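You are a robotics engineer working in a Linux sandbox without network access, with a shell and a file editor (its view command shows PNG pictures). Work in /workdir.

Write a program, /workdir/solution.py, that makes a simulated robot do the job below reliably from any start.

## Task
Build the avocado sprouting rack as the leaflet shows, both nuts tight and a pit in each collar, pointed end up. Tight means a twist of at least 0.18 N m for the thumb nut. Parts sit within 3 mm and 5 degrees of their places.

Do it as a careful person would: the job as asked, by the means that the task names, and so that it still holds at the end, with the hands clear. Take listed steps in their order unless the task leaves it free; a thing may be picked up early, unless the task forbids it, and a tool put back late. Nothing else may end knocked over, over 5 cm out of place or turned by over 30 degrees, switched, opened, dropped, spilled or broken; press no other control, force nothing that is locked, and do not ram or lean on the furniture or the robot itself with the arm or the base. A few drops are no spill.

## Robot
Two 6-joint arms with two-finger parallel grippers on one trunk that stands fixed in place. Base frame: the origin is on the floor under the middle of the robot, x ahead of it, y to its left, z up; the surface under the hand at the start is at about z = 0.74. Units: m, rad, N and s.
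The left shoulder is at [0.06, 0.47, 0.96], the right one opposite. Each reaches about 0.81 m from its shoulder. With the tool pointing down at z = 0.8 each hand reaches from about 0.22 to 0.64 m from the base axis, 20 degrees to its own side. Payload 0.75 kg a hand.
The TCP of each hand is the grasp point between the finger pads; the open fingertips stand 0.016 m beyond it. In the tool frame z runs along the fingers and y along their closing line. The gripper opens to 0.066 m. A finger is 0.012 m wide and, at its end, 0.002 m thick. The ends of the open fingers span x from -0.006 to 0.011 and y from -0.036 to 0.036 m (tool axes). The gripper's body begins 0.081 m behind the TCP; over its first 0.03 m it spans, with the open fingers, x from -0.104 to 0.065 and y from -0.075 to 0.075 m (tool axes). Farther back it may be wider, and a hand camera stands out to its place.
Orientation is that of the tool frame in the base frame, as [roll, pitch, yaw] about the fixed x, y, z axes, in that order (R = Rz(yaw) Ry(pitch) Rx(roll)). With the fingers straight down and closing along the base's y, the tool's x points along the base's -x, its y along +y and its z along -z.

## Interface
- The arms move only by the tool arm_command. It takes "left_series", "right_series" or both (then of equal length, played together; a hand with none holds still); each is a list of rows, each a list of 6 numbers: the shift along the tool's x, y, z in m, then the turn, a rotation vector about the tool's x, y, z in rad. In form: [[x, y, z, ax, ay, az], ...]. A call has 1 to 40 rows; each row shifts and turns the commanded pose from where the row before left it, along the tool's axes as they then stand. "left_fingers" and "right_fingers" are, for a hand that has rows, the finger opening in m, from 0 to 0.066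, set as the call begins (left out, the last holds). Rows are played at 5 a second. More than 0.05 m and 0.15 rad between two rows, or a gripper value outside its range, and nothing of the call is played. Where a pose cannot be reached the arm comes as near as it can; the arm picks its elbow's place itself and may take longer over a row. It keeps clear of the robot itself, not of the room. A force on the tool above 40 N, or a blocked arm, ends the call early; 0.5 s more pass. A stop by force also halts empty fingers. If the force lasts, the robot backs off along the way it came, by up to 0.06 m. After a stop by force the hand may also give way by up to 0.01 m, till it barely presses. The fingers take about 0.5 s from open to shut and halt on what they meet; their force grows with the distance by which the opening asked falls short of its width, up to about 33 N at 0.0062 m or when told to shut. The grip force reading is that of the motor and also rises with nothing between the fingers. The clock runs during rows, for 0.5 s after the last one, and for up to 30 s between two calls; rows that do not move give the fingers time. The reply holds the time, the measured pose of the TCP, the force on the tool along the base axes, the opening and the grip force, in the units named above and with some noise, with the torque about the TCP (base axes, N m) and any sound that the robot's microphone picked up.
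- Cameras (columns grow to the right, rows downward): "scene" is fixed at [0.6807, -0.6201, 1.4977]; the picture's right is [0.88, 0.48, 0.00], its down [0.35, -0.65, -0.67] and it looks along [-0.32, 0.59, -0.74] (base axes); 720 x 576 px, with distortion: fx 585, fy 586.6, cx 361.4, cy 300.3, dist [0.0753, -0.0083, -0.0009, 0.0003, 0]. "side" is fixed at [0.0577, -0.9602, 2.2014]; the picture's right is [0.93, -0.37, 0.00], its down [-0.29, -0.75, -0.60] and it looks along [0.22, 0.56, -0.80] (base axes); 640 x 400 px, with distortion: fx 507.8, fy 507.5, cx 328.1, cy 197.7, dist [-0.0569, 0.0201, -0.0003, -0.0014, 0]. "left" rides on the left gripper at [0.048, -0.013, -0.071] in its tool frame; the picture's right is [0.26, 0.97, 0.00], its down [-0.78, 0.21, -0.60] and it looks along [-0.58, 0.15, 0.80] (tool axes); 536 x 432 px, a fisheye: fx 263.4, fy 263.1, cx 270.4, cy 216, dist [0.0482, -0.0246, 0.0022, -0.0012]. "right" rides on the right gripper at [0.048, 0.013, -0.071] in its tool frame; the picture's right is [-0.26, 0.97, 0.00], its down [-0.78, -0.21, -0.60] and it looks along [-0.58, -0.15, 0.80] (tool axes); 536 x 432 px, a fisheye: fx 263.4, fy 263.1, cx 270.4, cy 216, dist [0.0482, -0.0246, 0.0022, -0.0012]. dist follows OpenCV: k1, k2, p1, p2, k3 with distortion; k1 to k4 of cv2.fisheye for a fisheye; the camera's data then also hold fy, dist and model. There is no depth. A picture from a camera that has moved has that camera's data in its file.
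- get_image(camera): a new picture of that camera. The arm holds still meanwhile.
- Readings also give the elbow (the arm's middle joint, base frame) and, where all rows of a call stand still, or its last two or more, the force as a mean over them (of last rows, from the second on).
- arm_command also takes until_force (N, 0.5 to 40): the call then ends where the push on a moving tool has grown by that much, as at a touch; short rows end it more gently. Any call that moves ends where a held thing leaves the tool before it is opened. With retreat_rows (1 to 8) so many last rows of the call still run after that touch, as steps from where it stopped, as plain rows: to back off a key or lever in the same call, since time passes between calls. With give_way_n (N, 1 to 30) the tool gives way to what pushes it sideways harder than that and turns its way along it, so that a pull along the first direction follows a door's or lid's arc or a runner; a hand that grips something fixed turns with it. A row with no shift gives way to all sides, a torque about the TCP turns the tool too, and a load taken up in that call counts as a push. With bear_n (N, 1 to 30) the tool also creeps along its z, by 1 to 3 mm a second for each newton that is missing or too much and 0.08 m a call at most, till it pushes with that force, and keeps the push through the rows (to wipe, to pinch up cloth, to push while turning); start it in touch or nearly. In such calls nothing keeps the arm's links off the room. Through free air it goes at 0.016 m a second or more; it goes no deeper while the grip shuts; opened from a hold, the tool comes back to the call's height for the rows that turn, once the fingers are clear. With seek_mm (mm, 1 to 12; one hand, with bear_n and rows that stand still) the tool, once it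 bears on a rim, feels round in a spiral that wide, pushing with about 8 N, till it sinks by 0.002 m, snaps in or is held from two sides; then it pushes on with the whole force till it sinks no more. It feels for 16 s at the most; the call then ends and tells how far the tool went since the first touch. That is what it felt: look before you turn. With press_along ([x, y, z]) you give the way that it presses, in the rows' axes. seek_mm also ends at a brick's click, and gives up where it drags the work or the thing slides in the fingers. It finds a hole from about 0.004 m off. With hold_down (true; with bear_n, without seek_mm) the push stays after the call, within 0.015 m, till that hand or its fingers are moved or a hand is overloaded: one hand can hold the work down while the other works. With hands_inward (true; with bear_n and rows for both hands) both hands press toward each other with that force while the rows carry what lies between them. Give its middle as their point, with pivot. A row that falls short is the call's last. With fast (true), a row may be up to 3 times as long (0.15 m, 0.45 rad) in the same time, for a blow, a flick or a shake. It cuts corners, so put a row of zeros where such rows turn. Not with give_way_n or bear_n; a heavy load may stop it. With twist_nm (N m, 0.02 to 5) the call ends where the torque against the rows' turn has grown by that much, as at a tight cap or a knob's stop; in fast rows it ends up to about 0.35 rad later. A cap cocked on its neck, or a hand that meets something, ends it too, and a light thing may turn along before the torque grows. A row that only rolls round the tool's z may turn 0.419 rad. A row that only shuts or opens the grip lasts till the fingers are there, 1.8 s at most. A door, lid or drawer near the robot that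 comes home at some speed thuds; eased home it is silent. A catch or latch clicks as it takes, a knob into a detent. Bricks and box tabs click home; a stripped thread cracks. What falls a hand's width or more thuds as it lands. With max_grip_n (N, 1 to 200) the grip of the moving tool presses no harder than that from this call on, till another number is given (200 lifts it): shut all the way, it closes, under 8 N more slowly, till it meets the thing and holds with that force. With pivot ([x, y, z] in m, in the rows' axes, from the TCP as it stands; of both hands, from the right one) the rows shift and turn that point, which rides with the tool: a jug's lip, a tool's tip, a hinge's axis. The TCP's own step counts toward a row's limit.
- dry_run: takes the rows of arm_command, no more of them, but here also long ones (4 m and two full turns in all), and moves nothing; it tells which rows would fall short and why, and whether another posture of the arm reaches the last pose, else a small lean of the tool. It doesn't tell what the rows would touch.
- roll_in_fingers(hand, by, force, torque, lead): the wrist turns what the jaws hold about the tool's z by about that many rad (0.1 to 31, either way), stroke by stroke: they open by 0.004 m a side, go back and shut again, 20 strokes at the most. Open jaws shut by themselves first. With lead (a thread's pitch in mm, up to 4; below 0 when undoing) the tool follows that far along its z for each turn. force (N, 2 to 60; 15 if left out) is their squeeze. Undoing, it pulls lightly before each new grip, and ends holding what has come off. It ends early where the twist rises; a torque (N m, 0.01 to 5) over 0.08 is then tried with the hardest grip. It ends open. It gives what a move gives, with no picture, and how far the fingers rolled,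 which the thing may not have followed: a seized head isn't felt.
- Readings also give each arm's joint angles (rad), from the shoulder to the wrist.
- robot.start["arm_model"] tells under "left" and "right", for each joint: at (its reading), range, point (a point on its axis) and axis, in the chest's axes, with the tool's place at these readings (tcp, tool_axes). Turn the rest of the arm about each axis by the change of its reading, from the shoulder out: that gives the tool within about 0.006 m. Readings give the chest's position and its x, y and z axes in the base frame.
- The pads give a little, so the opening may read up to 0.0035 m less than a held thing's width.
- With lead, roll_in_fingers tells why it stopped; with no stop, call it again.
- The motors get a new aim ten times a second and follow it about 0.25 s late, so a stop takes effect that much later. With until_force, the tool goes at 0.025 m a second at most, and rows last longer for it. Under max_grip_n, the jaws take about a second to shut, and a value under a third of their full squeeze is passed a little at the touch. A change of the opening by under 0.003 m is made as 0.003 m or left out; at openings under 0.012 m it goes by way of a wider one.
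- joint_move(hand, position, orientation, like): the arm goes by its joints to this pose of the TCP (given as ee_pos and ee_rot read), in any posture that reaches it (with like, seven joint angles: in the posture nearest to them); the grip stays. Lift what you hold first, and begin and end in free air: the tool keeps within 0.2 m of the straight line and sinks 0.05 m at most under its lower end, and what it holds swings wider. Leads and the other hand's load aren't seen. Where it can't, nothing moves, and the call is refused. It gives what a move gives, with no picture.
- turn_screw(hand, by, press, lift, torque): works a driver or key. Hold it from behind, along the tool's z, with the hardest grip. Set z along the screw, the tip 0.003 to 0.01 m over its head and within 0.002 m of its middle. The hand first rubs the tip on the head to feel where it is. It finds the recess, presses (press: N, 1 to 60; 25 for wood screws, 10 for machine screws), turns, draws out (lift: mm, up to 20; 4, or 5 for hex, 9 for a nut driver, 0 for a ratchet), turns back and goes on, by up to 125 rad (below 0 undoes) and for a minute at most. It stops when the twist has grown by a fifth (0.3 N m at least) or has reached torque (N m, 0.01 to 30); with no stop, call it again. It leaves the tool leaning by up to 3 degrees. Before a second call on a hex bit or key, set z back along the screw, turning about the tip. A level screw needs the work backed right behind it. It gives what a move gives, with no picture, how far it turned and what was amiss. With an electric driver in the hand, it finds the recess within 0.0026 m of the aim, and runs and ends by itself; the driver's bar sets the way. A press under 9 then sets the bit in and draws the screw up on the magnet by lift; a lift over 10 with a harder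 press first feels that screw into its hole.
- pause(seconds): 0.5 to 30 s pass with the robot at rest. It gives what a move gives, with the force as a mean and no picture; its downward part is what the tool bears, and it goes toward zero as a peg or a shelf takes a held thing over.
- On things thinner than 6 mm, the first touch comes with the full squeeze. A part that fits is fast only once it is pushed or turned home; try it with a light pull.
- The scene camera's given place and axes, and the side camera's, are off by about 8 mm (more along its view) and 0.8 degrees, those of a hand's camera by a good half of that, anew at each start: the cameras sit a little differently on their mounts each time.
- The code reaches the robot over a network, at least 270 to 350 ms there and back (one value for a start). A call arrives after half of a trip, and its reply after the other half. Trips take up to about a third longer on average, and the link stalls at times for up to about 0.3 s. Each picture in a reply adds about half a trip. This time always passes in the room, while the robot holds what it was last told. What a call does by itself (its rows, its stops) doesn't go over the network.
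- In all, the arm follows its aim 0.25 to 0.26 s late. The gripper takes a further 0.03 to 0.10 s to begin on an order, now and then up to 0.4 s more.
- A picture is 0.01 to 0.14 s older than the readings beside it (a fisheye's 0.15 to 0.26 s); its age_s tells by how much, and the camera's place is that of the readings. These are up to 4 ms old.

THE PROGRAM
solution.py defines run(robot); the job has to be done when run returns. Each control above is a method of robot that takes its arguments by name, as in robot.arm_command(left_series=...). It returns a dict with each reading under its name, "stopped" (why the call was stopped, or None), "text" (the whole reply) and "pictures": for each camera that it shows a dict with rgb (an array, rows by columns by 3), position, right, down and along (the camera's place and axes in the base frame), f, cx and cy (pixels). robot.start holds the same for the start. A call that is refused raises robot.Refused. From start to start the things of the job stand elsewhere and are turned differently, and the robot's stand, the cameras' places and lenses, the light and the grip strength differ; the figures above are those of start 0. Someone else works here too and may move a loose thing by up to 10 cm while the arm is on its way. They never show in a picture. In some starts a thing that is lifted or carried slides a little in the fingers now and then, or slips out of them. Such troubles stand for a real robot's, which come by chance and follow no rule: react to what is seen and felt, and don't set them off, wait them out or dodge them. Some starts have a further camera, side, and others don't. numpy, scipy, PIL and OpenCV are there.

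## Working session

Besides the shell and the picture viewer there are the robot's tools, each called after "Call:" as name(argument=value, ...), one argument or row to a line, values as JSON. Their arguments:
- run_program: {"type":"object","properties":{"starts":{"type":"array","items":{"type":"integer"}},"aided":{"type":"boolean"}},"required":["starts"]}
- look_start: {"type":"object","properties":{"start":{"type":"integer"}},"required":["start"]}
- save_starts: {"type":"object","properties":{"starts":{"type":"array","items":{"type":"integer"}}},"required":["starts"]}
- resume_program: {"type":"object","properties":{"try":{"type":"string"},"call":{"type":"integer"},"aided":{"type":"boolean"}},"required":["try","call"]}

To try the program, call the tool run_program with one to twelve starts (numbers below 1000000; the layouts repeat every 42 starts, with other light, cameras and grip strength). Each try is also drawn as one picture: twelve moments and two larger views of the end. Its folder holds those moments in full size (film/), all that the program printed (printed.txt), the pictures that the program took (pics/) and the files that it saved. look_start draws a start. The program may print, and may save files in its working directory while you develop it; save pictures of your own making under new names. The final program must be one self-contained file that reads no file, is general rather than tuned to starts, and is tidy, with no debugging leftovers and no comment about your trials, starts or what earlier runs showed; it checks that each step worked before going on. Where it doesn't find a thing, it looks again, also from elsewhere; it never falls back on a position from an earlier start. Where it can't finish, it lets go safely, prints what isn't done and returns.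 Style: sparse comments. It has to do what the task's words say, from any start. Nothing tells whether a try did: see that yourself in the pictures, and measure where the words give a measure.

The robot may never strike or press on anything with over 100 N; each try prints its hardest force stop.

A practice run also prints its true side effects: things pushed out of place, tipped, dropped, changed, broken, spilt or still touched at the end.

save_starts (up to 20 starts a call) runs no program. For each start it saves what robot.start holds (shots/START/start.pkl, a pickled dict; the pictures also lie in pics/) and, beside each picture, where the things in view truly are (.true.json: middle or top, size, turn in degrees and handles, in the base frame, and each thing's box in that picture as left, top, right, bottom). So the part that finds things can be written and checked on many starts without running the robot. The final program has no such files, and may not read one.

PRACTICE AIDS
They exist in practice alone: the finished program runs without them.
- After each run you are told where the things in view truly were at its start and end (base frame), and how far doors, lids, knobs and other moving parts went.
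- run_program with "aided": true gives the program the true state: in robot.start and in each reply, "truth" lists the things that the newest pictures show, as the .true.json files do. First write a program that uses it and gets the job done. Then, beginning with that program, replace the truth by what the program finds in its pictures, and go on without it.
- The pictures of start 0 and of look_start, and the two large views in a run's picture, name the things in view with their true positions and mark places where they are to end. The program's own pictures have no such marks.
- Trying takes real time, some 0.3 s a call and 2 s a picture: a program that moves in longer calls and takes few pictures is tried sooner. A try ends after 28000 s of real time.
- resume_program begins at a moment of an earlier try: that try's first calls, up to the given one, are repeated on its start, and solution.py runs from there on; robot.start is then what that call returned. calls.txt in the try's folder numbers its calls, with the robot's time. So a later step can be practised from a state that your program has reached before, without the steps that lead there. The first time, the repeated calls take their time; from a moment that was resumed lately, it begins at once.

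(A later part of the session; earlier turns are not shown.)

View /workdir/tmp/leaf.png

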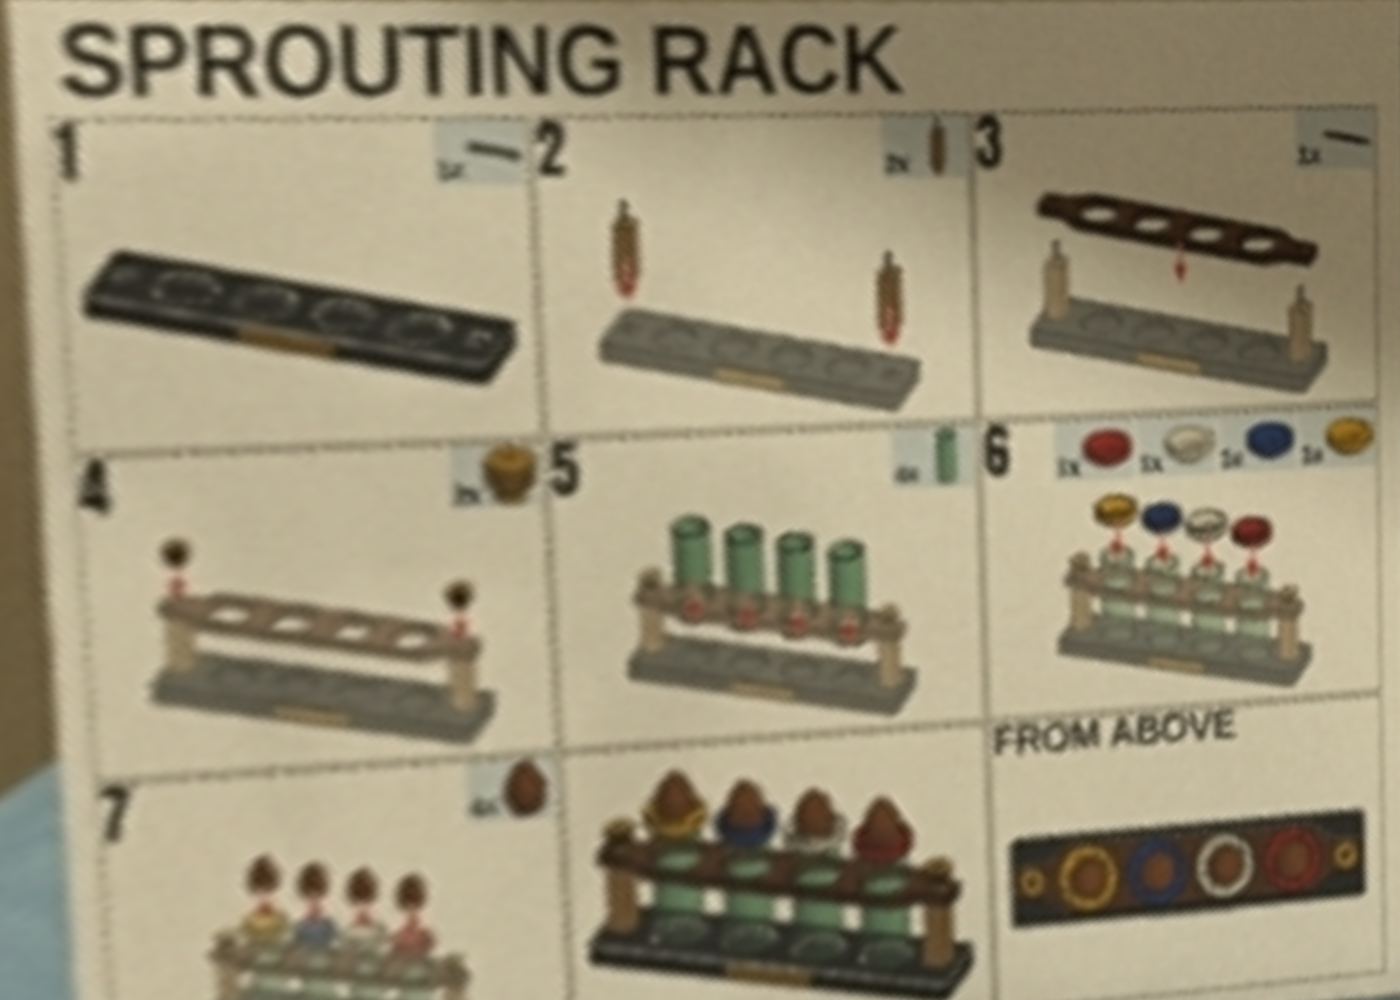

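```bash
cd /workdir; cat > tmp/leafs.py <<'E'
import pickle,numpy as np,cv2,json
def proj(p,X):
    R=np.array([p['right'],p['down'],p['along']]);Xc=(X-p['position'])@R.T
    x=Xc[...,0]/Xc[...,2];y=Xc[...,1]/Xc[...,2]
    if p['model']=='fisheye':
        r=np.hypot(Xc[...,0],Xc[...,1]);t=np.arctan2(r,Xc[...,2]);k=p['dist']
        td=t*(1+k[0]*t**2+k[1]*t**4+k[2]*t**6+k[3]*t**8)
        return np.stack([p['cx']+p['f']*td*Xc[...,0]/r,p['cy']+p['fy']*td*Xc[...,1]/r],-1)
    k1,k2,p1,p2,k3=p['dist'];r2=x*x+y*y;a=1+k1*r2+k2*r2*r2+k3*r2**3
    return np.stack([p['cx']+p['f']*(x*a+2*p1*x*y+p2*(r2+2*x*x)),p['cy']+p['fy']*(y*a+p1*(r2+2*y*y)+2*p2*x*y)],-1)
ims=[]
for i in range(20):
    s=pickle.load(open(f'shots/{i}/start.pkl','rb'))
    d=json.load(open(f'shots/{i}/pics/000_scene.true.json'))
    b=[t for t in d['things'] if 'rail' in t['name']]
    c=np.array(b[0]['centre']) if b else np.array([.6,-.03,.75])
    u,v=np.meshgrid(np.linspace(.28,-.28,380),np.linspace(.36,-.04,270))
    X=np.stack([c[0]+.17+v*.45,c[1]+u,.74+v*.89],-1)
    p=s['pictures']['scene']
    m=proj(p,X).astype(np.float32)
    im=cv2.remap(p['rgb'],m[...,0],m[...,1],cv2.INTER_CUBIC)
    cv2.putText(im,str(i),(5,25),0,.8,(255,255,0),2)
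    ims.append(im)
cv2.imwrite('tmp/leafs.png',np.vstack([np.hstack(ims[k*5:k*5+5]) for k in range(4)])[...,::-1])
E
python3 tmp/leafs.py
cat > solution.py <<'E'
import numpy as np, os, sys, time
def run(robot):
    print(os.getcwd(), os.listdir('.'), sys.path)
    print([k for k in dir(robot) if not k.startswith('_')])
    print(robot.start.get('truth'))
    def show(r):
        print(r['text'].replace('\n',' | '), list(r['pictures'].keys()) if 'pictures' in r else None)
        print()
    z=[0]*6
    show(robot.arm_command(right_series=[z]))
    print(robot.arm_command(right_series=[z]).keys())
    show(robot.arm_command(right_series=[[0,0,0.02,0,0,0]]*3))
    show(robot.arm_command(right_series=[z]*3))
    show(robot.arm_command(right_series=[[-0.02,0,0,0,0,0]]*3))
    for i in range(6):
        show(robot.arm_command(right_series=[[-0.001,0,0,0,0,0]]))
    for i in range(6):
        show(robot.arm_command(right_series=[[0.001,0,0,0,0,0]]))
    r=robot.get_image(camera='right'); show(r); print(r.get('truth'))
    show(robot.dry_run(right_series=[[-0.4,0,0,0,0,0]]))
    show(robot.pause(seconds=1))
E
```

```text
(no output)
```

View /workdir/tmp/leafs.png

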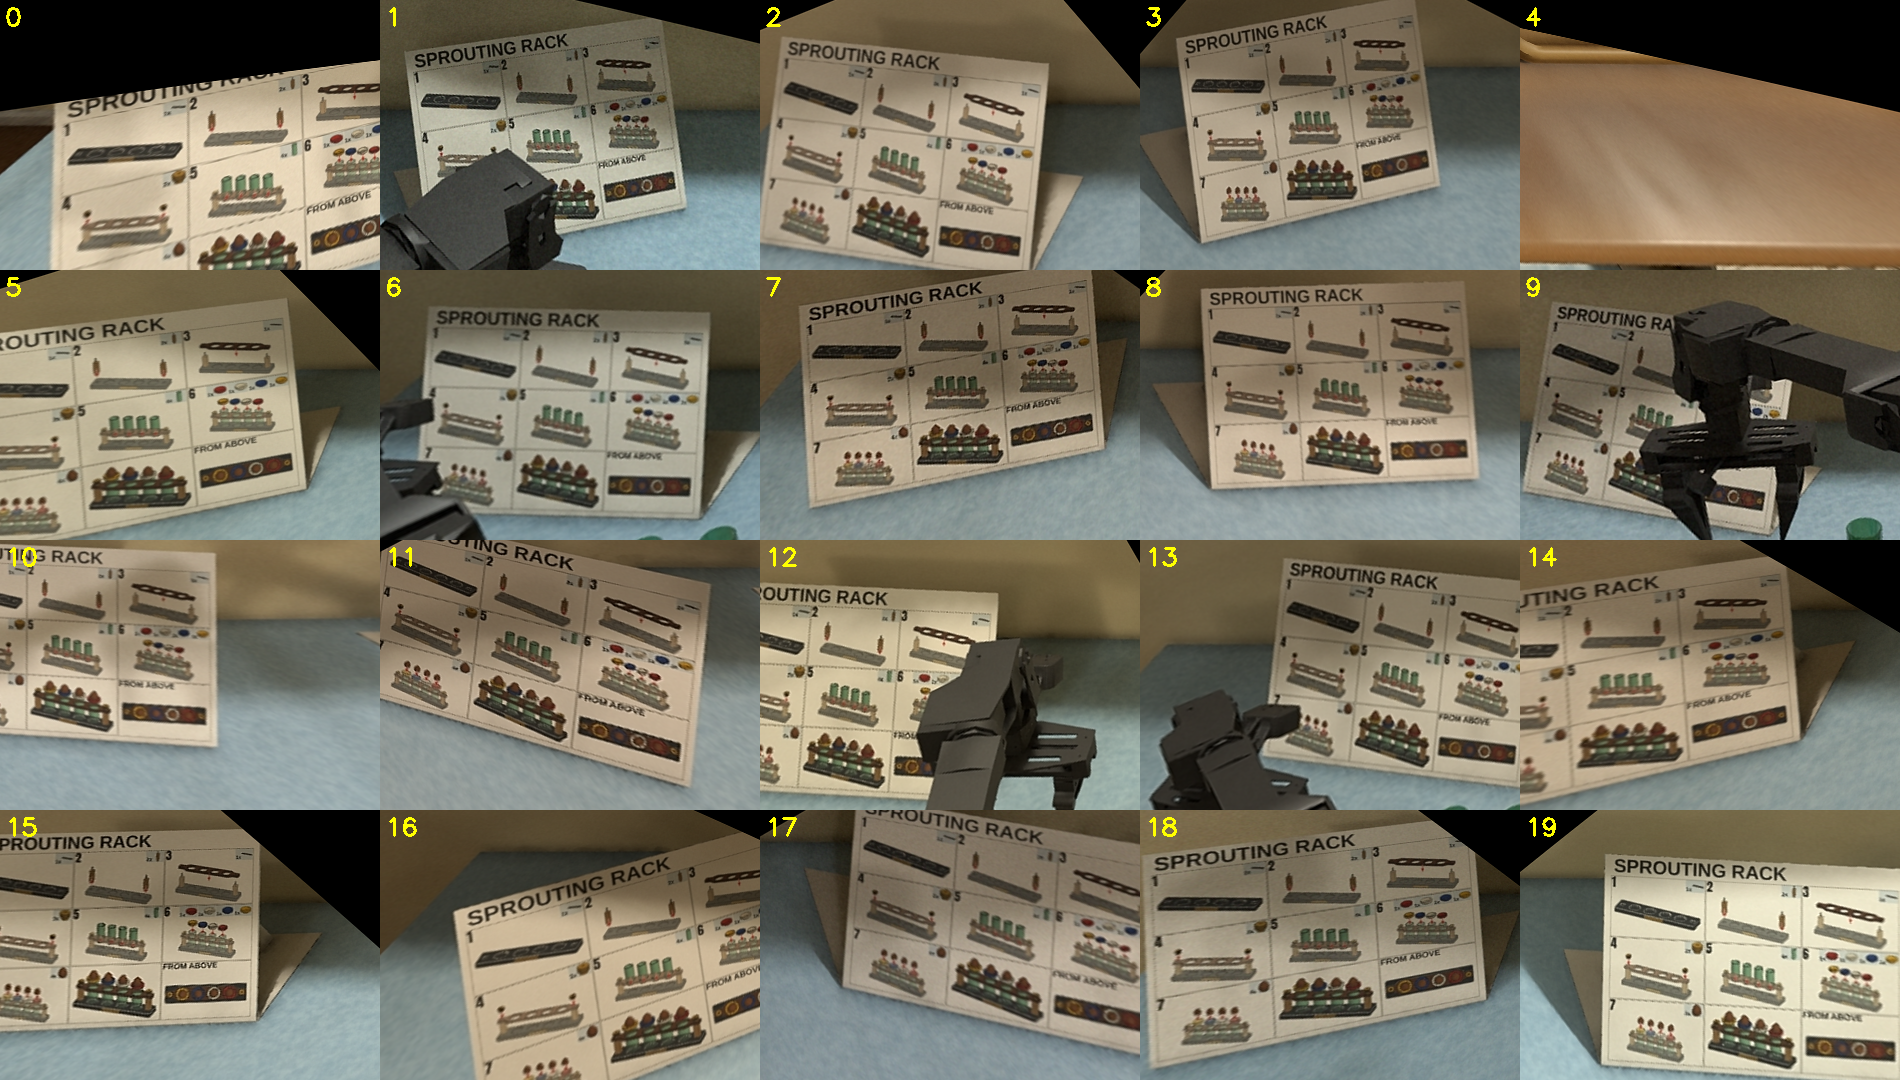

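Call:
run_program(
  starts=[0],
  aided=true,
)

```text
start 0: the program ran to its end; ended at 22 s after 20 calls; force stops 0; side effects: none; picture: runs/003_start0/film.png
truly, at the start (base frame, m): slate rack base middle [0.409, -0.024, 0.751], turned -93.0 degrees; walnut rail middle [0.563, -0.025, 0.746], turned -79.0 degrees; rack post middle [0.403, -0.293, 0.797], turned -87.0 degrees; rack post middle [0.408, -0.373, 0.797], turned -87.0 degrees; glass vase middle [0.483, -0.286, 0.799], turned 3.0 degrees; yellow pit collar middle [0.503, 0.206, 0.754], turned 115.0 degrees; avocado pit middle [0.358, 0.332, 0.766], turned -5.0 degrees; glass vase middle [0.488, -0.371, 0.799], turned 3.0 degrees; blue pit collar middle [0.34, 0.249, 0.754], turned -5.0 degrees; avocado pit middle [0.433, 0.326, 0.766], turned -5.0 degrees; glass vase middle [0.552, -0.271, 0.799], turned -86.0 degrees; white pit collar middle [0.585, 0.226, 0.754], turned -5.0 degrees; avocado pit middle [0.508, 0.319, 0.766], turned -5.0 degrees; glass vase middle [0.573, -0.366, 0.799], turned 3.0 degrees; red pit collar middle [0.422, 0.241, 0.754], turned -5.0 degrees; avocado pit middle [0.582, 0.312, 0.766], turned -5.0 degrees
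truly, at the end (base frame, m): slate rack base middle [0.409, -0.024, 0.751], turned -93.0 degrees; walnut rail middle [0.563, -0.025, 0.746], turned -79.0 degrees; rack post middle [0.403, -0.293, 0.797], turned -87.0 degrees; rack post middle [0.408, -0.373, 0.797], turned -87.0 degrees; glass vase middle [0.483, -0.286, 0.799], turned 3.0 degrees; yellow pit collar middle [0.503, 0.206, 0.754], turned 115.0 degrees; avocado pit middle [0.358, 0.332, 0.766], turned -5.0 degrees; glass vase middle [0.488, -0.371, 0.799], turned 3.0 degrees; blue pit collar middle [0.34, 0.249, 0.754], turned -5.0 degrees; avocado pit middle [0.433, 0.326, 0.766], turned -5.0 degrees; glass vase middle [0.552, -0.271, 0.799], turned -86.0 degrees; white pit collar middle [0.585, 0.226, 0.754], turned -5.0 degrees; avocado pit middle [0.508, 0.319, 0.766], turned -5.0 degrees; glass vase middle [0.573, -0.366, 0.799], turned 3.0 degrees; red pit collar middle [0.422, 0.241, 0.754], turned -5.0 degrees; avocado pit middle [0.582, 0.312, 0.766], turned -5.0 degrees
206, 0.754], 'size': [0.056, 0.056, 0.02], 'yaw': 115.0, 'tilt': 0, 'foot_top_z': [0.744, 0.764]}, {'name': 'avocado pit', 'centre': [0.358, 0.332, 0.766], 'size': [0.036, 0.036, 0.045], 'yaw': -5.0, 'tilt': 0, 'foot_top_z': [0.744, 0.789]}, {'name': 'glass vase', 'centre': [0.488, -0.371, 0.799], 'size': [0.044, 0.044, 0.11], 'yaw': 3.0, 'tilt': 0, 'foot_top_z': [0.744, 0.854]}, {'name': 'blue pit collar', 'centre': [0.34, 0.249, 0.754], 'size': [0.056, 0.056, 0.02], 'yaw': -5.0, 'tilt': 0, 'foot_top_z': [0.744, 0.764]}, {'name': 'avocado pit', 'centre': [0.433, 0.326, 0.766], 'size': [0.036, 0.036, 0.045], 'yaw': -5.0, 'tilt': 0, 'foot_top_z': [0.744, 0.789]}, {'name': 'glass vase', 'centre': [0.552, -0.271, 0.799], 'size':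 [0.044, 0.044, 0.11], 'yaw': -86.0, 'tilt': 0, 'foot_top_z': [0.744, 0.854]}, {'name': 'white pit collar', 'centre': [0.585, 0.226, 0.754], 'size': [0.056, 0.056, 0.02], 'yaw': -5.0, 'tilt': 0, 'foot_top_z': [0.744, 0.764]}, {'name': 'avocado pit', 'centre': [0.508, 0.319, 0.766], 'size': [0.036, 0.036, 0.045], 'yaw': -5.0, 'tilt': 0, 'foot_top_z': [0.744, 0.789]}, {'name': 'glass vase', 'centre': [0.573, -0.366, 0.799], 'size': [0.044, 0.044, 0.11], 'yaw': 3.0, 'tilt': 0, 'foot_top_z': [0.744, 0.854]}, {'name': 'red pit collar', 'centre': [0.422, 0.241, 0.754], 'size': [0.056, 0.056, 0.02], 'yaw': -5.0, 'tilt': 0, 'foot_top_z': [0.744, 0.764]}, {'name': 'avocado pit', 'centre': [0.582, 0.312, 0.766], 'size': [0.036, 0.036, 0.045], 'yaw': -5.0, 'tilt': 0, 'foot_top_z': [0.744, 0.789]}]
right hand would fall short: row 1 (row 1: the arm is stretched; short by 0.262 m and 0.0 rad; no clear posture reaches the last pose from here) []

t: 21.9 | left_ee_pos: [0.3146, 0.1629, 1.0383] | left_ee_rot: [3.126, -0.012, 3.138] | left_contact_force: [-0.1, -0.2, 0.1] | left_mean force: [0.26, -0.29, 0.41] | left_torque: [0.03, -0.01, -0.01] | left_grip_width: 0.0659 | left_grip_force: 0.0 | left_joint angles: [0.88, 0.148, 0.0, 1.457, 0.0, 1.559, 0.876] | left_elbow: [0.1259, 0.3909, 1.2479] | right_ee_pos: [0.3831, -0.1449, 0.9689] | right_ee_rot: [-3.126, -0.017, -3.137] | right_contact_force: [2.0, 0.8, 0.6] | right_mean force: [1.51, 1.6, 0.44] | right_torque: [-0.01, 0.02, 0.0] | right_grip_width: 0.0659 | right_grip_force: 0.1 | right_joint angles: [0.787, 0.38, 0.0, 1.351, 0.002, 1.435, 0.782] | right_elbow: [0.178, -0.3521, 1.2159] | chest position: [0.0, 0.0001, 0.96] | chest axes: [[1.0, 0.0, 0.0], [0.0, 1.0, 0.0], [0.0, 0.0, 1.0]] []
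```

```bash
cd /workdir; ls -R runs/003_start0 | head -40; cut -c1-330 runs/003_start0/printed.txt | head -8; grep -o "^t: [0-9.]*\|right_ee_pos: [^|]*|[^|]*|[^|]*" runs/003_start0/printed.txt | paste - - ; cat runs/003_start0/calls.txt | cut -c1-200
```

```text
runs/003_start0:
calls.txt
film
film.png
pics
printed.txt
solution.py

runs/003_start0/film:
00_0s.png
01_0s.png
02_6s.png
03_6s.png
04_6s.png
05_12s.png
06_12s.png
07_17s.png
08_17s.png
09_17s.png
10_22s.png
11_22s.png

runs/003_start0/pics:
000_left.json
000_left.png
000_right.json
000_right.png
000_scene.json
000_scene.png
000_side.json
000_side.png
021_right.json
021_right.png
['Refused', 'start']
[{'name': 'slate rack base', 'centre': [0.409, -0.024, 0.751], 'size': [0.345, 0.078, 0.022], 'yaw': -93.0, 'tilt': 0, 'foot_top_z': [0.74, 0.762]}, {'name': 'walnut rail', 'centre': [0.563, -0.025, 0.746], 'size': [0.34, 0.06, 0.012], 'yaw': -79.0, 'tilt': 0, 'foot_top_z': [0.74, 0.752]}, {'name': 'rack post', 'centre': [0.403,
t: 0.9 | left_ee_pos: [0.3145, 0.1629, 1.0382] | left_ee_rot: [3.126, -0.014, 3.138] | left_contact_force: [0.1, -0.2, -0.2] | left_mean force: [-0.4, 0.39, 0.12] | left_torque: [-0.01, 0.03, -0.03] | left_grip_width: 0.0659 | left_grip_force: 0.2 | left_joint angles: [0.88, 0.148, 0.0, 1.456, 0.0, 1.559, 0.874] | left_elbow: [0

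dict_keys(['stopped', 'text', 't', 'left_ee_pos', 'left_ee_rot', 'left_contact_force', 'left_mean force', 'left_torque', 'left_grip_width', 'left_grip_force', 'left_joint angles', 'left_elbow', 'right_ee_pos', 'right_ee_rot', 'right_contact_force', 'right_mean force', 'right_torque', 'right_grip_width', 'right_grip_force', 'righ
t: 3.4 | left_ee_pos: [0.3145, 0.1629, 1.0382] | left_ee_rot: [3.126, -0.012, 3.138] | left_contact_force: [1.3, 1.1, 0.4] | left_torque: [0.01, 0.02, 0.0] | left_grip_width: 0.0659 | left_grip_force: 0.1 | left_joint angles: [0.88, 0.148, 0.0, 1.456, 0.0, 1.559, 0.874] | left_elbow: [0.1259, 0.3909, 1.2479] | right_ee_pos: [0.3

t: 0.9	right_ee_pos: [0.3217, -0.1451, 1.0314] | right_ee_rot: [-3.122, -0.016, -3.136] | right_contact_force: [-1.0, 0.0, -0.8] 
t: 3.4	right_ee_pos: [0.3221, -0.1441, 0.9778] | right_ee_rot: [-3.133, -0.009, -3.137] | right_contact_force: [0.2, 0.3, 0.5] 
t: 4.9	right_ee_pos: [0.322, -0.1442, 0.9773] | right_ee_rot: [-3.133, -0.009, -3.137] | right_contact_force: [-0.2, 0.1, 0.9] 
t: 6.3	right_ee_pos: [0.3784, -0.1462, 0.9712] | right_ee_rot: [-3.124, -0.017, -3.14] | right_contact_force: [-2.1, -2.3, -0.5] 
t: 7.4	right_ee_pos: [0.3801, -0.1446, 0.9714] | right_ee_rot: [-3.124, -0.018, -3.137] | right_contact_force: [-2.4, -1.7, -1.3] 
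t: 8.5	right_ee_pos: [0.3806, -0.1444, 0.9716] | right_ee_rot: [-3.128, -0.016, -3.137] | right_contact_force: [-0.8, -0.5, 0.6] 
t: 9.8	right_ee_pos: [0.3818, -0.145, 0.9711] | right_ee_rot: [-3.128, -0.016, -3.137] | right_contact_force: [-2.8, -2.1, -1.1] 
t: 10.8	right_ee_pos: [0.3821, -0.1453, 0.9712] | right_ee_rot: [-3.128, -0.016, -3.137] | right_contact_force: [-2.8, -2.0, -0.3] 
t: 11.8	right_ee_pos: [0.3833, -0.1451, 0.9702] | right_ee_rot: [-3.126, -0.016, -3.137] | right_contact_force: [-2.1, -2.6, -0.7] 
t: 13.0	right_ee_pos: [0.3835, -0.1451, 0.9704] | right_ee_rot: [-3.128, -0.016, -3.137] | right_contact_force: [-2.6, -3.0, -1.4] 
t: 14.0	right_ee_pos: [0.3838, -0.1449, 0.9705] | right_ee_rot: [-3.128, -0.016, -3.137] | right_contact_force: [-2.1, -2.0, -1.0] 
t: 15.0	right_ee_pos: [0.3838, -0.1447, 0.9705] | right_ee_rot: [-3.128, -0.016, -3.137] | right_contact_force: [-1.6, -2.5, -0.7] 
t: 16.1	right_ee_pos: [0.3839, -0.1446, 0.9705] | right_ee_rot: [-3.128, -0.016, -3.137] | right_contact_force: [-0.4, 0.3, 0.4] 
t: 17.1	right_ee_pos: [0.384, -0.1444, 0.9705] | right_ee_rot: [-3.128, -0.014, -3.137] | right_contact_force: [1.3, 1.9, 0.2] 
t: 18.2	right_ee_pos: [0.3838, -0.1448, 0.9694] | right_ee_rot: [-3.128, -0.016, -3.137] | right_contact_force: [2.4, 2.3, 0.4] 
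t: 19.2	right_ee_pos: [0.3835, -0.145, 0.9689] | right_ee_rot: [-3.126, -0.017, -3.137] | right_contact_force: [1.1, 0.9, 1.0] 
t: 21.9	right_ee_pos: [0.3831, -0.1449, 0.9689] | right_ee_rot: [-3.126, -0.017, -3.137] | right_contact_force: [2.0, 0.8, 0.6] 
1 0.9 s arm_command
2 1.9 s arm_command
3 3.4 s arm_command
4 4.9 s arm_command
5 6.3 s arm_command
6 7.4 s arm_command
7 8.5 s arm_command
8 9.8 s arm_command
9 10.8 s arm_command
10 11.8 s arm_command
11 13.0 s arm_command
12 14.0 s arm_command
13 15.0 s arm_command
14 16.1 s arm_command
15 17.1 s arm_command
16 18.2 s arm_command
17 19.2 s arm_command
18 19.6 s get_image
19 20.1 s dry_run
20 21.9 s pause
```

```bash
cd /workdir; mkdir -p dev
cat > dev/lib0.py <<'E'
import numpy as np, pickle, cv2
from scipy.spatial.transform import Rotation as Rot
np.set_printoptions(precision=4,suppress=True,linewidth=160)
DOWN=np.diag([-1.,1.,-1.])
def rv(v): return Rot.from_rotvec(v).as_matrix()
def logR(R): return Rot.from_matrix(R).as_rotvec()
def Rz(a): return rv([0,0,a])
def ori(yaw,tilt=0.,roll=0.):
    "yaw: heading the camera looks to; tilt: fingers lean forward"
    return Rz(np.radians(yaw))@rv([0,-np.radians(tilt),0])@rv([np.radians(roll),0,0])@DOWN
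class Rec:
    def __init__(s,robot):
        s.r=robot; s.log=[('start',{},robot.start)]; s.last=robot.start
        s.cmdR={h:DOWN.copy() for h in('left','right')}
        for h in s.cmdR:
            if np.linalg.norm(logR(s.pose(h)[1]@DOWN.T))>.05: s.cmdR[h]=s.pose(h)[1]
    def call(s,name,**k):
        r=getattr(s.r,name)(**k)
        s.log.append((name,k,r))
        if 'left_ee_pos' in r: s.last=r
        if r.get('stopped'): print('STOPPED',name,r['stopped'])
        return r
    def pose(s,h):
        return np.array(s.last[h+'_ee_pos']),Rot.from_euler('xyz',s.last[h+'_ee_rot']).as_matrix()
    def step(s,h,dp,dw=(0,0,0),fingers=None,vmax=.03,wmax=.12,hold=1,**k):
        dp=np.array(dp,float);dw=np.array(dw,float)
        n=int(max(1,np.ceil(np.linalg.norm(dp)/vmax),np.ceil(np.linalg.norm(dw)/wmax)))
        R=s.cmdR[h];rows=[]
        for i in range(n):
            rows.append(list(R.T@dp/n)+list(R.T@dw/n));R=rv(dw/n)@R
        s.cmdR[h]=R
        rows=[[float(x) for x in r] for r in rows]+[[0.]*6]*hold
        a={h+'_series':rows}
        if fingers is not None:a[h+'_fingers']=fingers
        return s.call('arm_command',**a,**k)
    def go(s,h,p,R,it=1,**k):
        for i in range(it):
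            p0,R0=s.pose(h)
            r=s.step(h,np.array(p)-p0,logR(R@R0.T),**k)
        return r
    def pic(s,c): return s.call('get_image',camera=c)['pictures'][c]
    def save(s): pickle.dump(s.log,open('log.pkl','wb'))
E
cat > solution.py <<'E'
import sys; sys.path.insert(0,'/workdir/dev')
from lib0 import *
def run(robot):
    s=Rec(robot)
    try:
        R='right';L='left'
        for w in (0.066,0.05,0.035,0.02,0.0,0.066):
            s.step(R,[0,0,0],fingers=w,hold=4); s.pic(R)
            s.step(L,[0,0,0],fingers=w,hold=4); s.pic(L)
        s.go(L,[.33,.33,1.0],ori(0))
        for p,o in [([.36,-.33,.95],ori(0)),([.34,-.33,.90],ori(0)),([.33,-.29,.87],ori(0)),([.33,-.29,.80],ori(0)),([.33,-.29,.90],ori(0)),([.40,-.29,.89],ori(0)),([.40,-.29,.92],ori(0,20)),([.48,-.29,.90],ori(0,20)),
                    ([.40,-.2,.95],ori(30,0)),([.40,-.17,.88],ori(0,0)),([.40,-.17,.80],ori(0,0)),([.40,-.10,.82],ori(45,0)),([.40,-.03,.86],ori(45,0)),([.40,-.03,.95],ori(45,20)),([.5,-.1,.9],ori(45,20)),([.56,-.17,.82],ori(45,20)),([.5,-.03,.85],ori(45,35)),([.42,-.1,.95],ori(0,0)),([.3,-.3,1.0],ori(0))]:
            s.go(R,p,o); s.pic(R)
        for p,o in [([.4,.28,.95],ori(0)),([.4,.24,.86],ori(0)),([.42,.24,.80],ori(0)),([.42,.24,.86],ori(0)),([.43,.32,.83],ori(0)),([.43,.32,.85],ori(0,30)),([.5,.25,.88],ori(-30,20)),([.4,.13,.88],ori(-45,0)),([.4,.13,.81],ori(-45,0)),([.4,.03,.9],ori(-45,20)),([.5,.1,.9],ori(-45,20)),([.42,.1,.95],ori(0,0)),([.42,.1,.95],ori(-90,0)),([.42,.1,.95],ori(60,0)),([.3,.3,1.0],ori(0))]:
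            s.go(L,p,o); s.pic(L)
        s.pic('scene')
    finally: s.save()
E
```

```text
(no output)
```

Call:
run_program(
  starts=[0],
  aided=true,
)

```text
start 0: the program ran to its end; ended at 124 s after 94 calls; force stops 0; side effects: none; picture: runs/004_start0/film.png
truly, at the start (base frame, m): slate rack base middle [0.409, -0.024, 0.751], turned -93.0 degrees; walnut rail middle [0.563, -0.025, 0.746], turned -79.0 degrees; rack post middle [0.403, -0.293, 0.797], turned -87.0 degrees; rack post middle [0.408, -0.373, 0.797], turned -87.0 degrees; glass vase middle [0.483, -0.286, 0.799], turned 3.0 degrees; yellow pit collar middle [0.503, 0.206, 0.754], turned 115.0 degrees; avocado pit middle [0.358, 0.332, 0.766], turned -5.0 degrees; glass vase middle [0.488, -0.371, 0.799], turned 3.0 degrees; blue pit collar middle [0.34, 0.249, 0.754], turned -5.0 degrees; avocado pit middle [0.433, 0.326, 0.766], turned -5.0 degrees; glass vase middle [0.552, -0.271, 0.799], turned -86.0 degrees; white pit collar middle [0.585, 0.226, 0.754], turned -5.0 degrees; avocado pit middle [0.508, 0.319, 0.766], turned -5.0 degrees; glass vase middle [0.573, -0.366, 0.799], turned 3.0 degrees; red pit collar middle [0.422, 0.241, 0.754], turned -5.0 degrees; avocado pit middle [0.582, 0.312, 0.766], turned -5.0 degrees
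truly, at the end (base frame, m): slate rack base middle [0.409, -0.024, 0.751], turned -93.0 degrees; walnut rail middle [0.563, -0.025, 0.746], turned -79.0 degrees; rack post middle [0.403, -0.293, 0.797], turned -87.0 degrees; rack post middle [0.408, -0.373, 0.797], turned -87.0 degrees; glass vase middle [0.483, -0.286, 0.799], turned 3.0 degrees; yellow pit collar middle [0.503, 0.206, 0.754], turned 115.0 degrees; avocado pit middle [0.358, 0.332, 0.766], turned -5.0 degrees; glass vase middle [0.488, -0.371, 0.799], turned 3.0 degrees; blue pit collar middle [0.34, 0.249, 0.754], turned -5.0 degrees; avocado pit middle [0.433, 0.326, 0.766], turned -5.0 degrees; glass vase middle [0.552, -0.271, 0.799], turned -86.0 degrees; white pit collar middle [0.585, 0.226, 0.754], turned -5.0 degrees; avocado pit middle [0.508, 0.319, 0.766], turned -5.0 degrees; glass vase middle [0.573, -0.366, 0.799], turned 3.0 degrees; red pit collar middle [0.422, 0.241, 0.754], turned -5.0 degrees; avocado pit middle [0.582, 0.312, 0.766], turned -5.0 degrees
```

```bash
cd /workdir; cat > dev/util.py <<'E'
import pickle,numpy as np,cv2
def pics(run,cams=('left','right')):
    log=pickle.load(open(f'/workdir/runs/{run}/log.pkl','rb'))
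    out=[]
    for n,k,r in log:
        if n=='get_image' and k['camera'] in cams: out.append((k['camera'],r['pictures'][k['camera']],r))
    return out
def mont(ims,path,cols=4,labels=None,scale=1):
    ims=[cv2.resize(np.ascontiguousarray(i),None,fx=scale,fy=scale,interpolation=cv2.INTER_CUBIC if scale>1 else cv2.INTER_AREA) for i in ims]
    h=max(i.shape[0] for i in ims);w=max(i.shape[1] for i in ims)
    rows=-(-len(ims)//cols);M=np.zeros((rows*h,cols*w,3),np.uint8)
    for k,i in enumerate(ims):
        if i.ndim==2:i=np.dstack([i]*3)
        if labels is not None: cv2.putText(i,str(labels[k]),(4,18),0,.6,(255,255,0),2)
        M[k//cols*h:k//cols*h+i.shape[0],k%cols*w:k%cols*w+i.shape[1]]=i
    cv2.imwrite(path,M[...,::-1])
E
cd dev; python3 -c "
from util import *
P=pics('004_start0')
mont([p['rgb'] for c,p,r in P[12:24]],'../tmp/a.png',4,list(range(12,24)),.9)
mont([p['rgb'] for c,p,r in P[24:36]],'../tmp/b.png',4,list(range(24,36)),.9)
"
```

```text
(no output)
```

View /workdir/tmp/a.png

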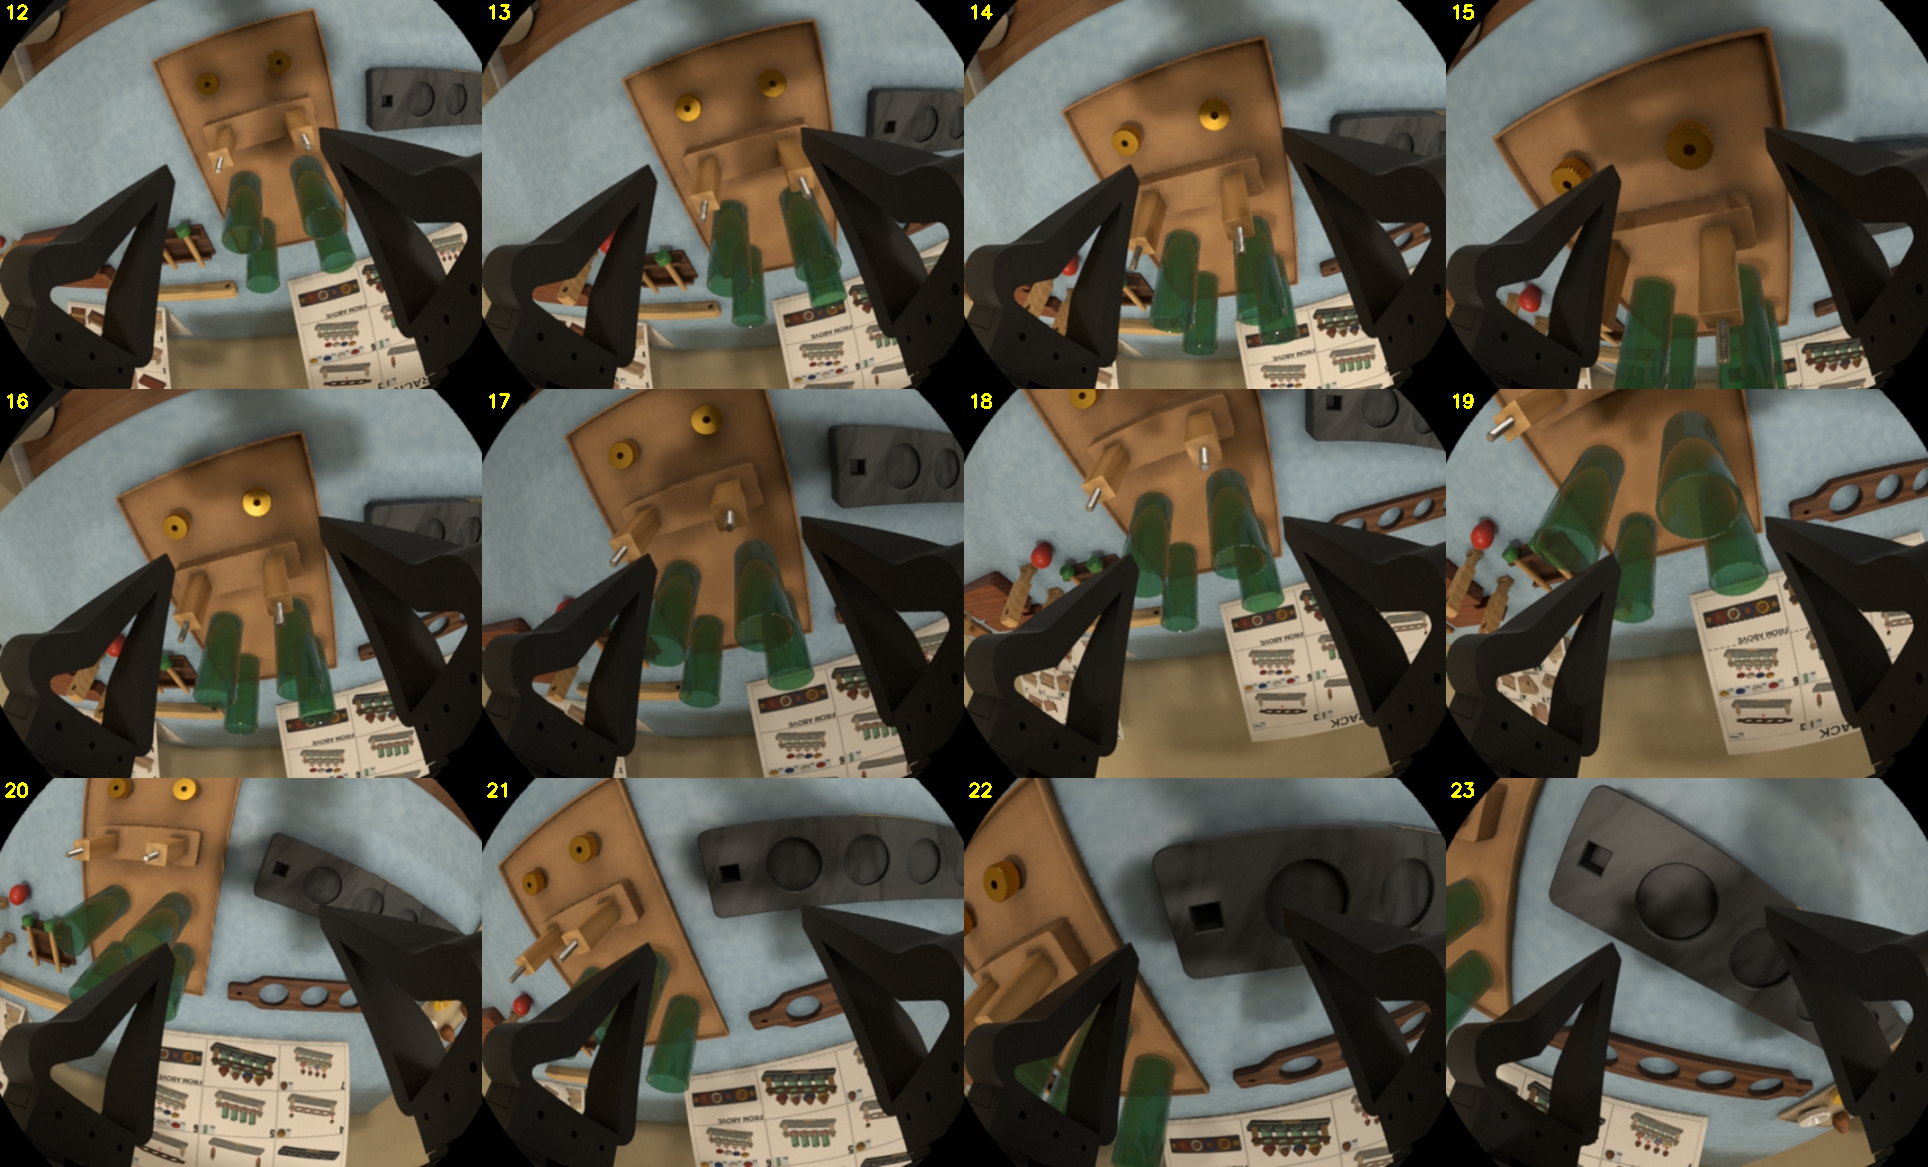

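View /workdir/tmp/b.png

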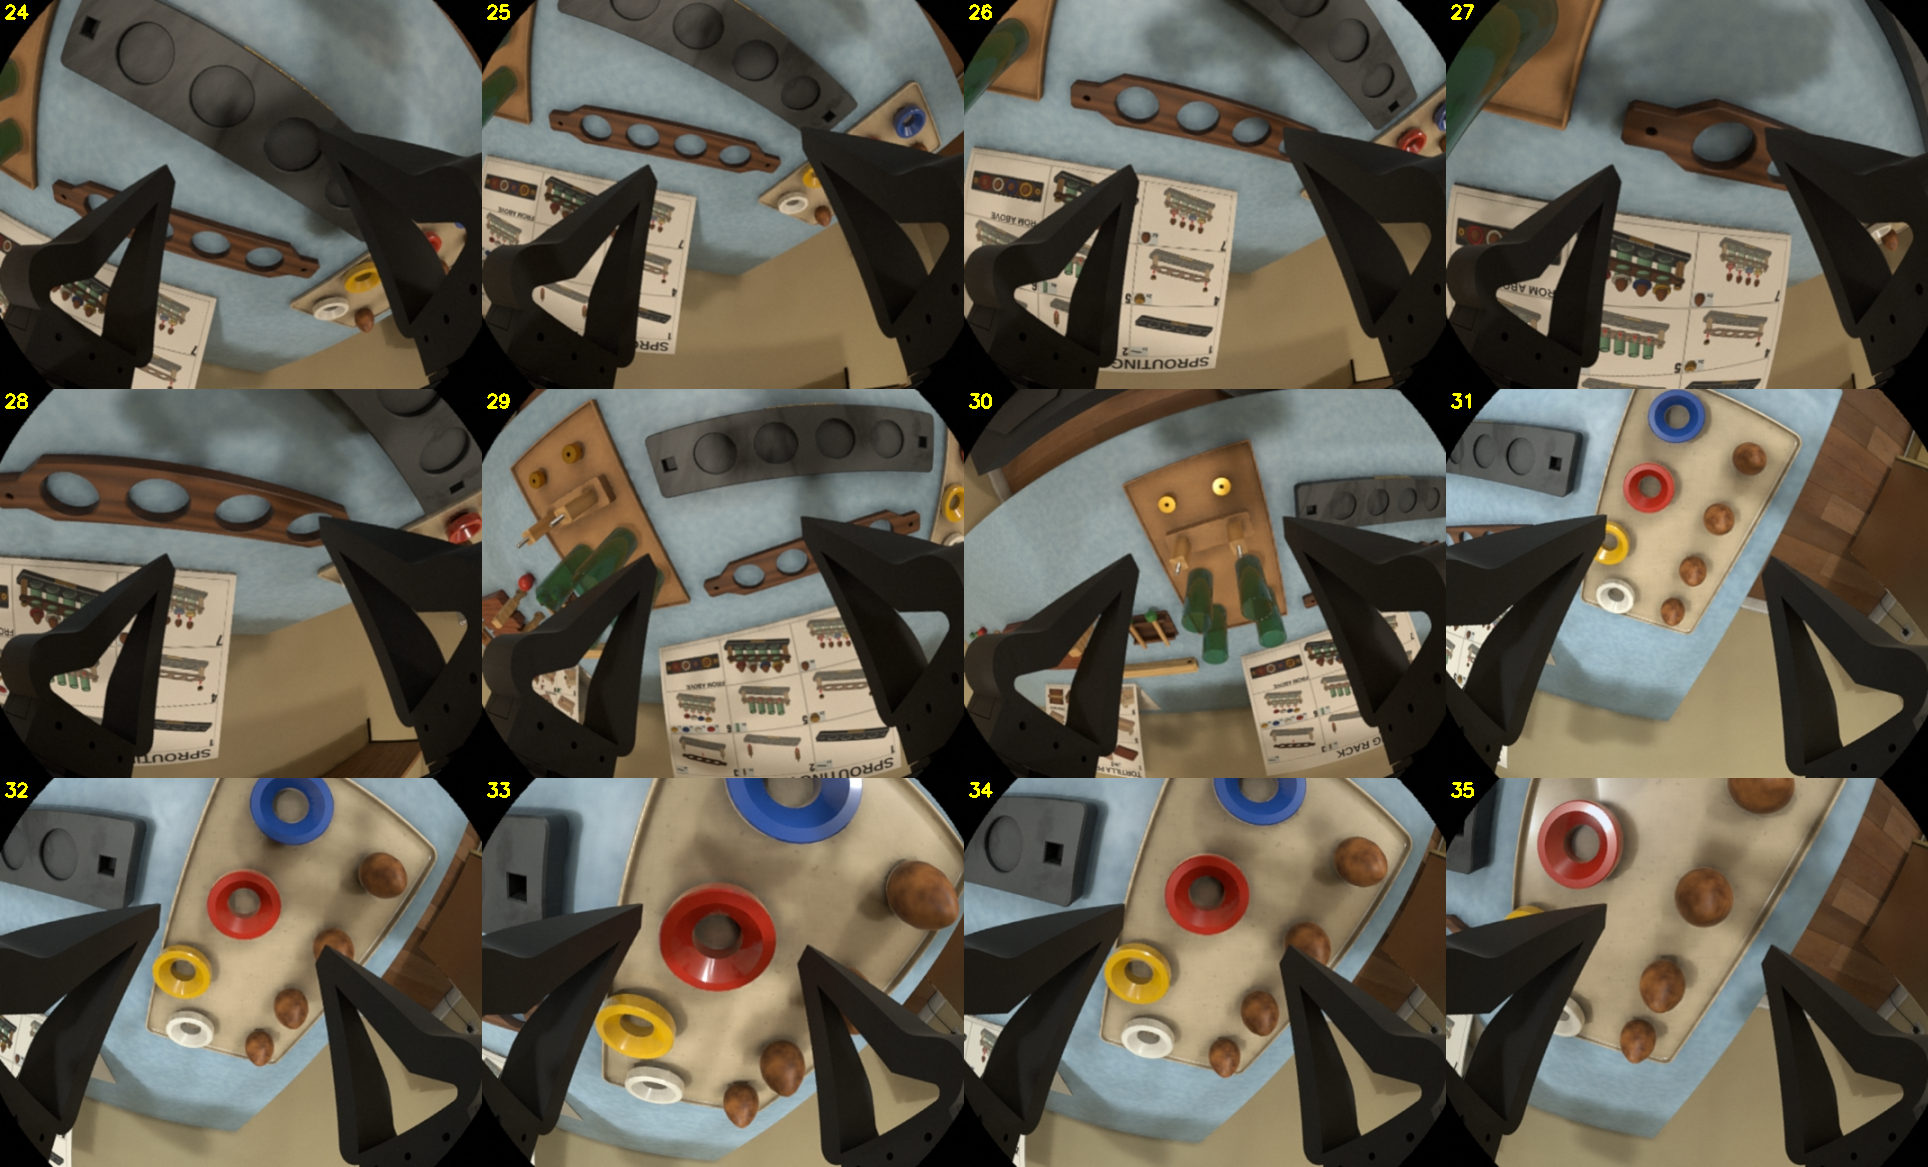

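```bash
cd /workdir/dev; cat >> util.py <<'E'
from scipy.spatial.transform import Rotation as Rot
np.set_printoptions(precision=4,suppress=True,linewidth=160)
def rv(v): return Rot.from_rotvec(v).as_matrix()
def logR(R): return Rot.from_matrix(R).as_rotvec()
def camRp(p):
    R=np.array([p['right'],p['down'],p['along']]).T
    return Rot.from_matrix(R).as_matrix(),np.array(p['position'])
def projc(p,Xc):
    if p['model']=='fisheye':
        r=np.hypot(Xc[...,0],Xc[...,1])+1e-12;t=np.arctan2(r,Xc[...,2]);k=p['dist']
        td=t*(1+k[0]*t**2+k[1]*t**4+k[2]*t**6+k[3]*t**8)
        return np.stack([p['cx']+p['f']*td*Xc[...,0]/r,p['cy']+p['fy']*td*Xc[...,1]/r],-1)
    x=Xc[...,0]/Xc[...,2];y=Xc[...,1]/Xc[...,2]
    k1,k2,p1,p2,k3=p['dist'];r2=x*x+y*y;a=1+k1*r2+k2*r2*r2+k3*r2**3
    return np.stack([p['cx']+p['f']*(x*a+2*p1*x*y+p2*(r2+2*x*x)),p['cy']+p['fy']*(y*a+p1*(r2+2*y*y)+2*p2*x*y)],-1)
def proj(p,X,Rp=None):
    R,t=Rp or camRp(p)
    return projc(p,(np.asarray(X)-t)@R)
def rays(p,uv):
    uv=np.asarray(uv,float);x=(uv[...,0]-p['cx'])/p['f'];y=(uv[...,1]-p['cy'])/p['fy'];td=np.hypot(x,y)+1e-12;t=td.copy();k=p['dist']
    for i in range(8): t=td/(1+k[0]*t**2+k[1]*t**4+k[2]*t**6+k[3]*t**8)
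    return np.stack([np.sin(t)*x/td,np.sin(t)*y/td,np.cos(t)],-1)
def dots(im,uv,col=(0,255,0),s=1):
    for u,v in np.asarray(uv).reshape(-1,2):
        a,b=int(round((u+.5)*s-.5)),int(round((v+.5)*s-.5))
        if 0<=a<im.shape[1] and 0<=b<im.shape[0]: im[b,a]=col
def outline(t):
    c=np.array(t['centre']);sx,sy,sz=t['size'];a=np.radians(t['yaw'])
    if 'base' in t['name'] or 'rail' in t['name'] or 'post' in t['name']:
        l=np.linspace(-.5,.5,200);P=np.concatenate([np.stack([l*sx,0*l+s*sy,0*l+sz/2],1) for s in(-.5,.5)]+[np.stack([0*l+s*sx,l*sy,0*l+sz/2],1) for s in(-.5,.5)])
    else:
        l=np.linspace(0,6.283,150);P=np.stack([np.cos(l)*sx/2,np.sin(l)*sx/2,0*l+(0 if 'pit' in t['name'][-3:] else sz/2)],1)
    return P@rv([0,0,a]).T+c
E
python3 -c "
from util import *
P=pics('004_start0')
T=pickle.load(open('../runs/004_start0/log.pkl','rb'))[0][2]['truth']
ims=[]
for k in (12,24,29,32,len(P)-4,len(P)-3):
    c,p,r=P[k];im=p['rgb'].copy()
    for t in T: dots(im,proj(p,outline(t)))
    for s in(-1,1):
        R=Rot.from_euler('xyz',r[c+'_ee_rot']).as_matrix()
        cv2.circle(im,tuple(int(x) for x in proj(p,np.array(r[c+'_ee_pos'])+R@[0,s*.033,.016])),3,(255,0,0))
    ims.append(im)
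mont(ims,'../tmp/a.png',3,None,1.1)
"
```

```text
Traceback (most recent call last):
  File "<string>", line 10, in <module>
    R=Rot.from_euler('xyz',r[c+'_ee_rot']).as_matrix()
                           ~^^^^^^^^^^^^^
KeyError: 'right_ee_rot'
```

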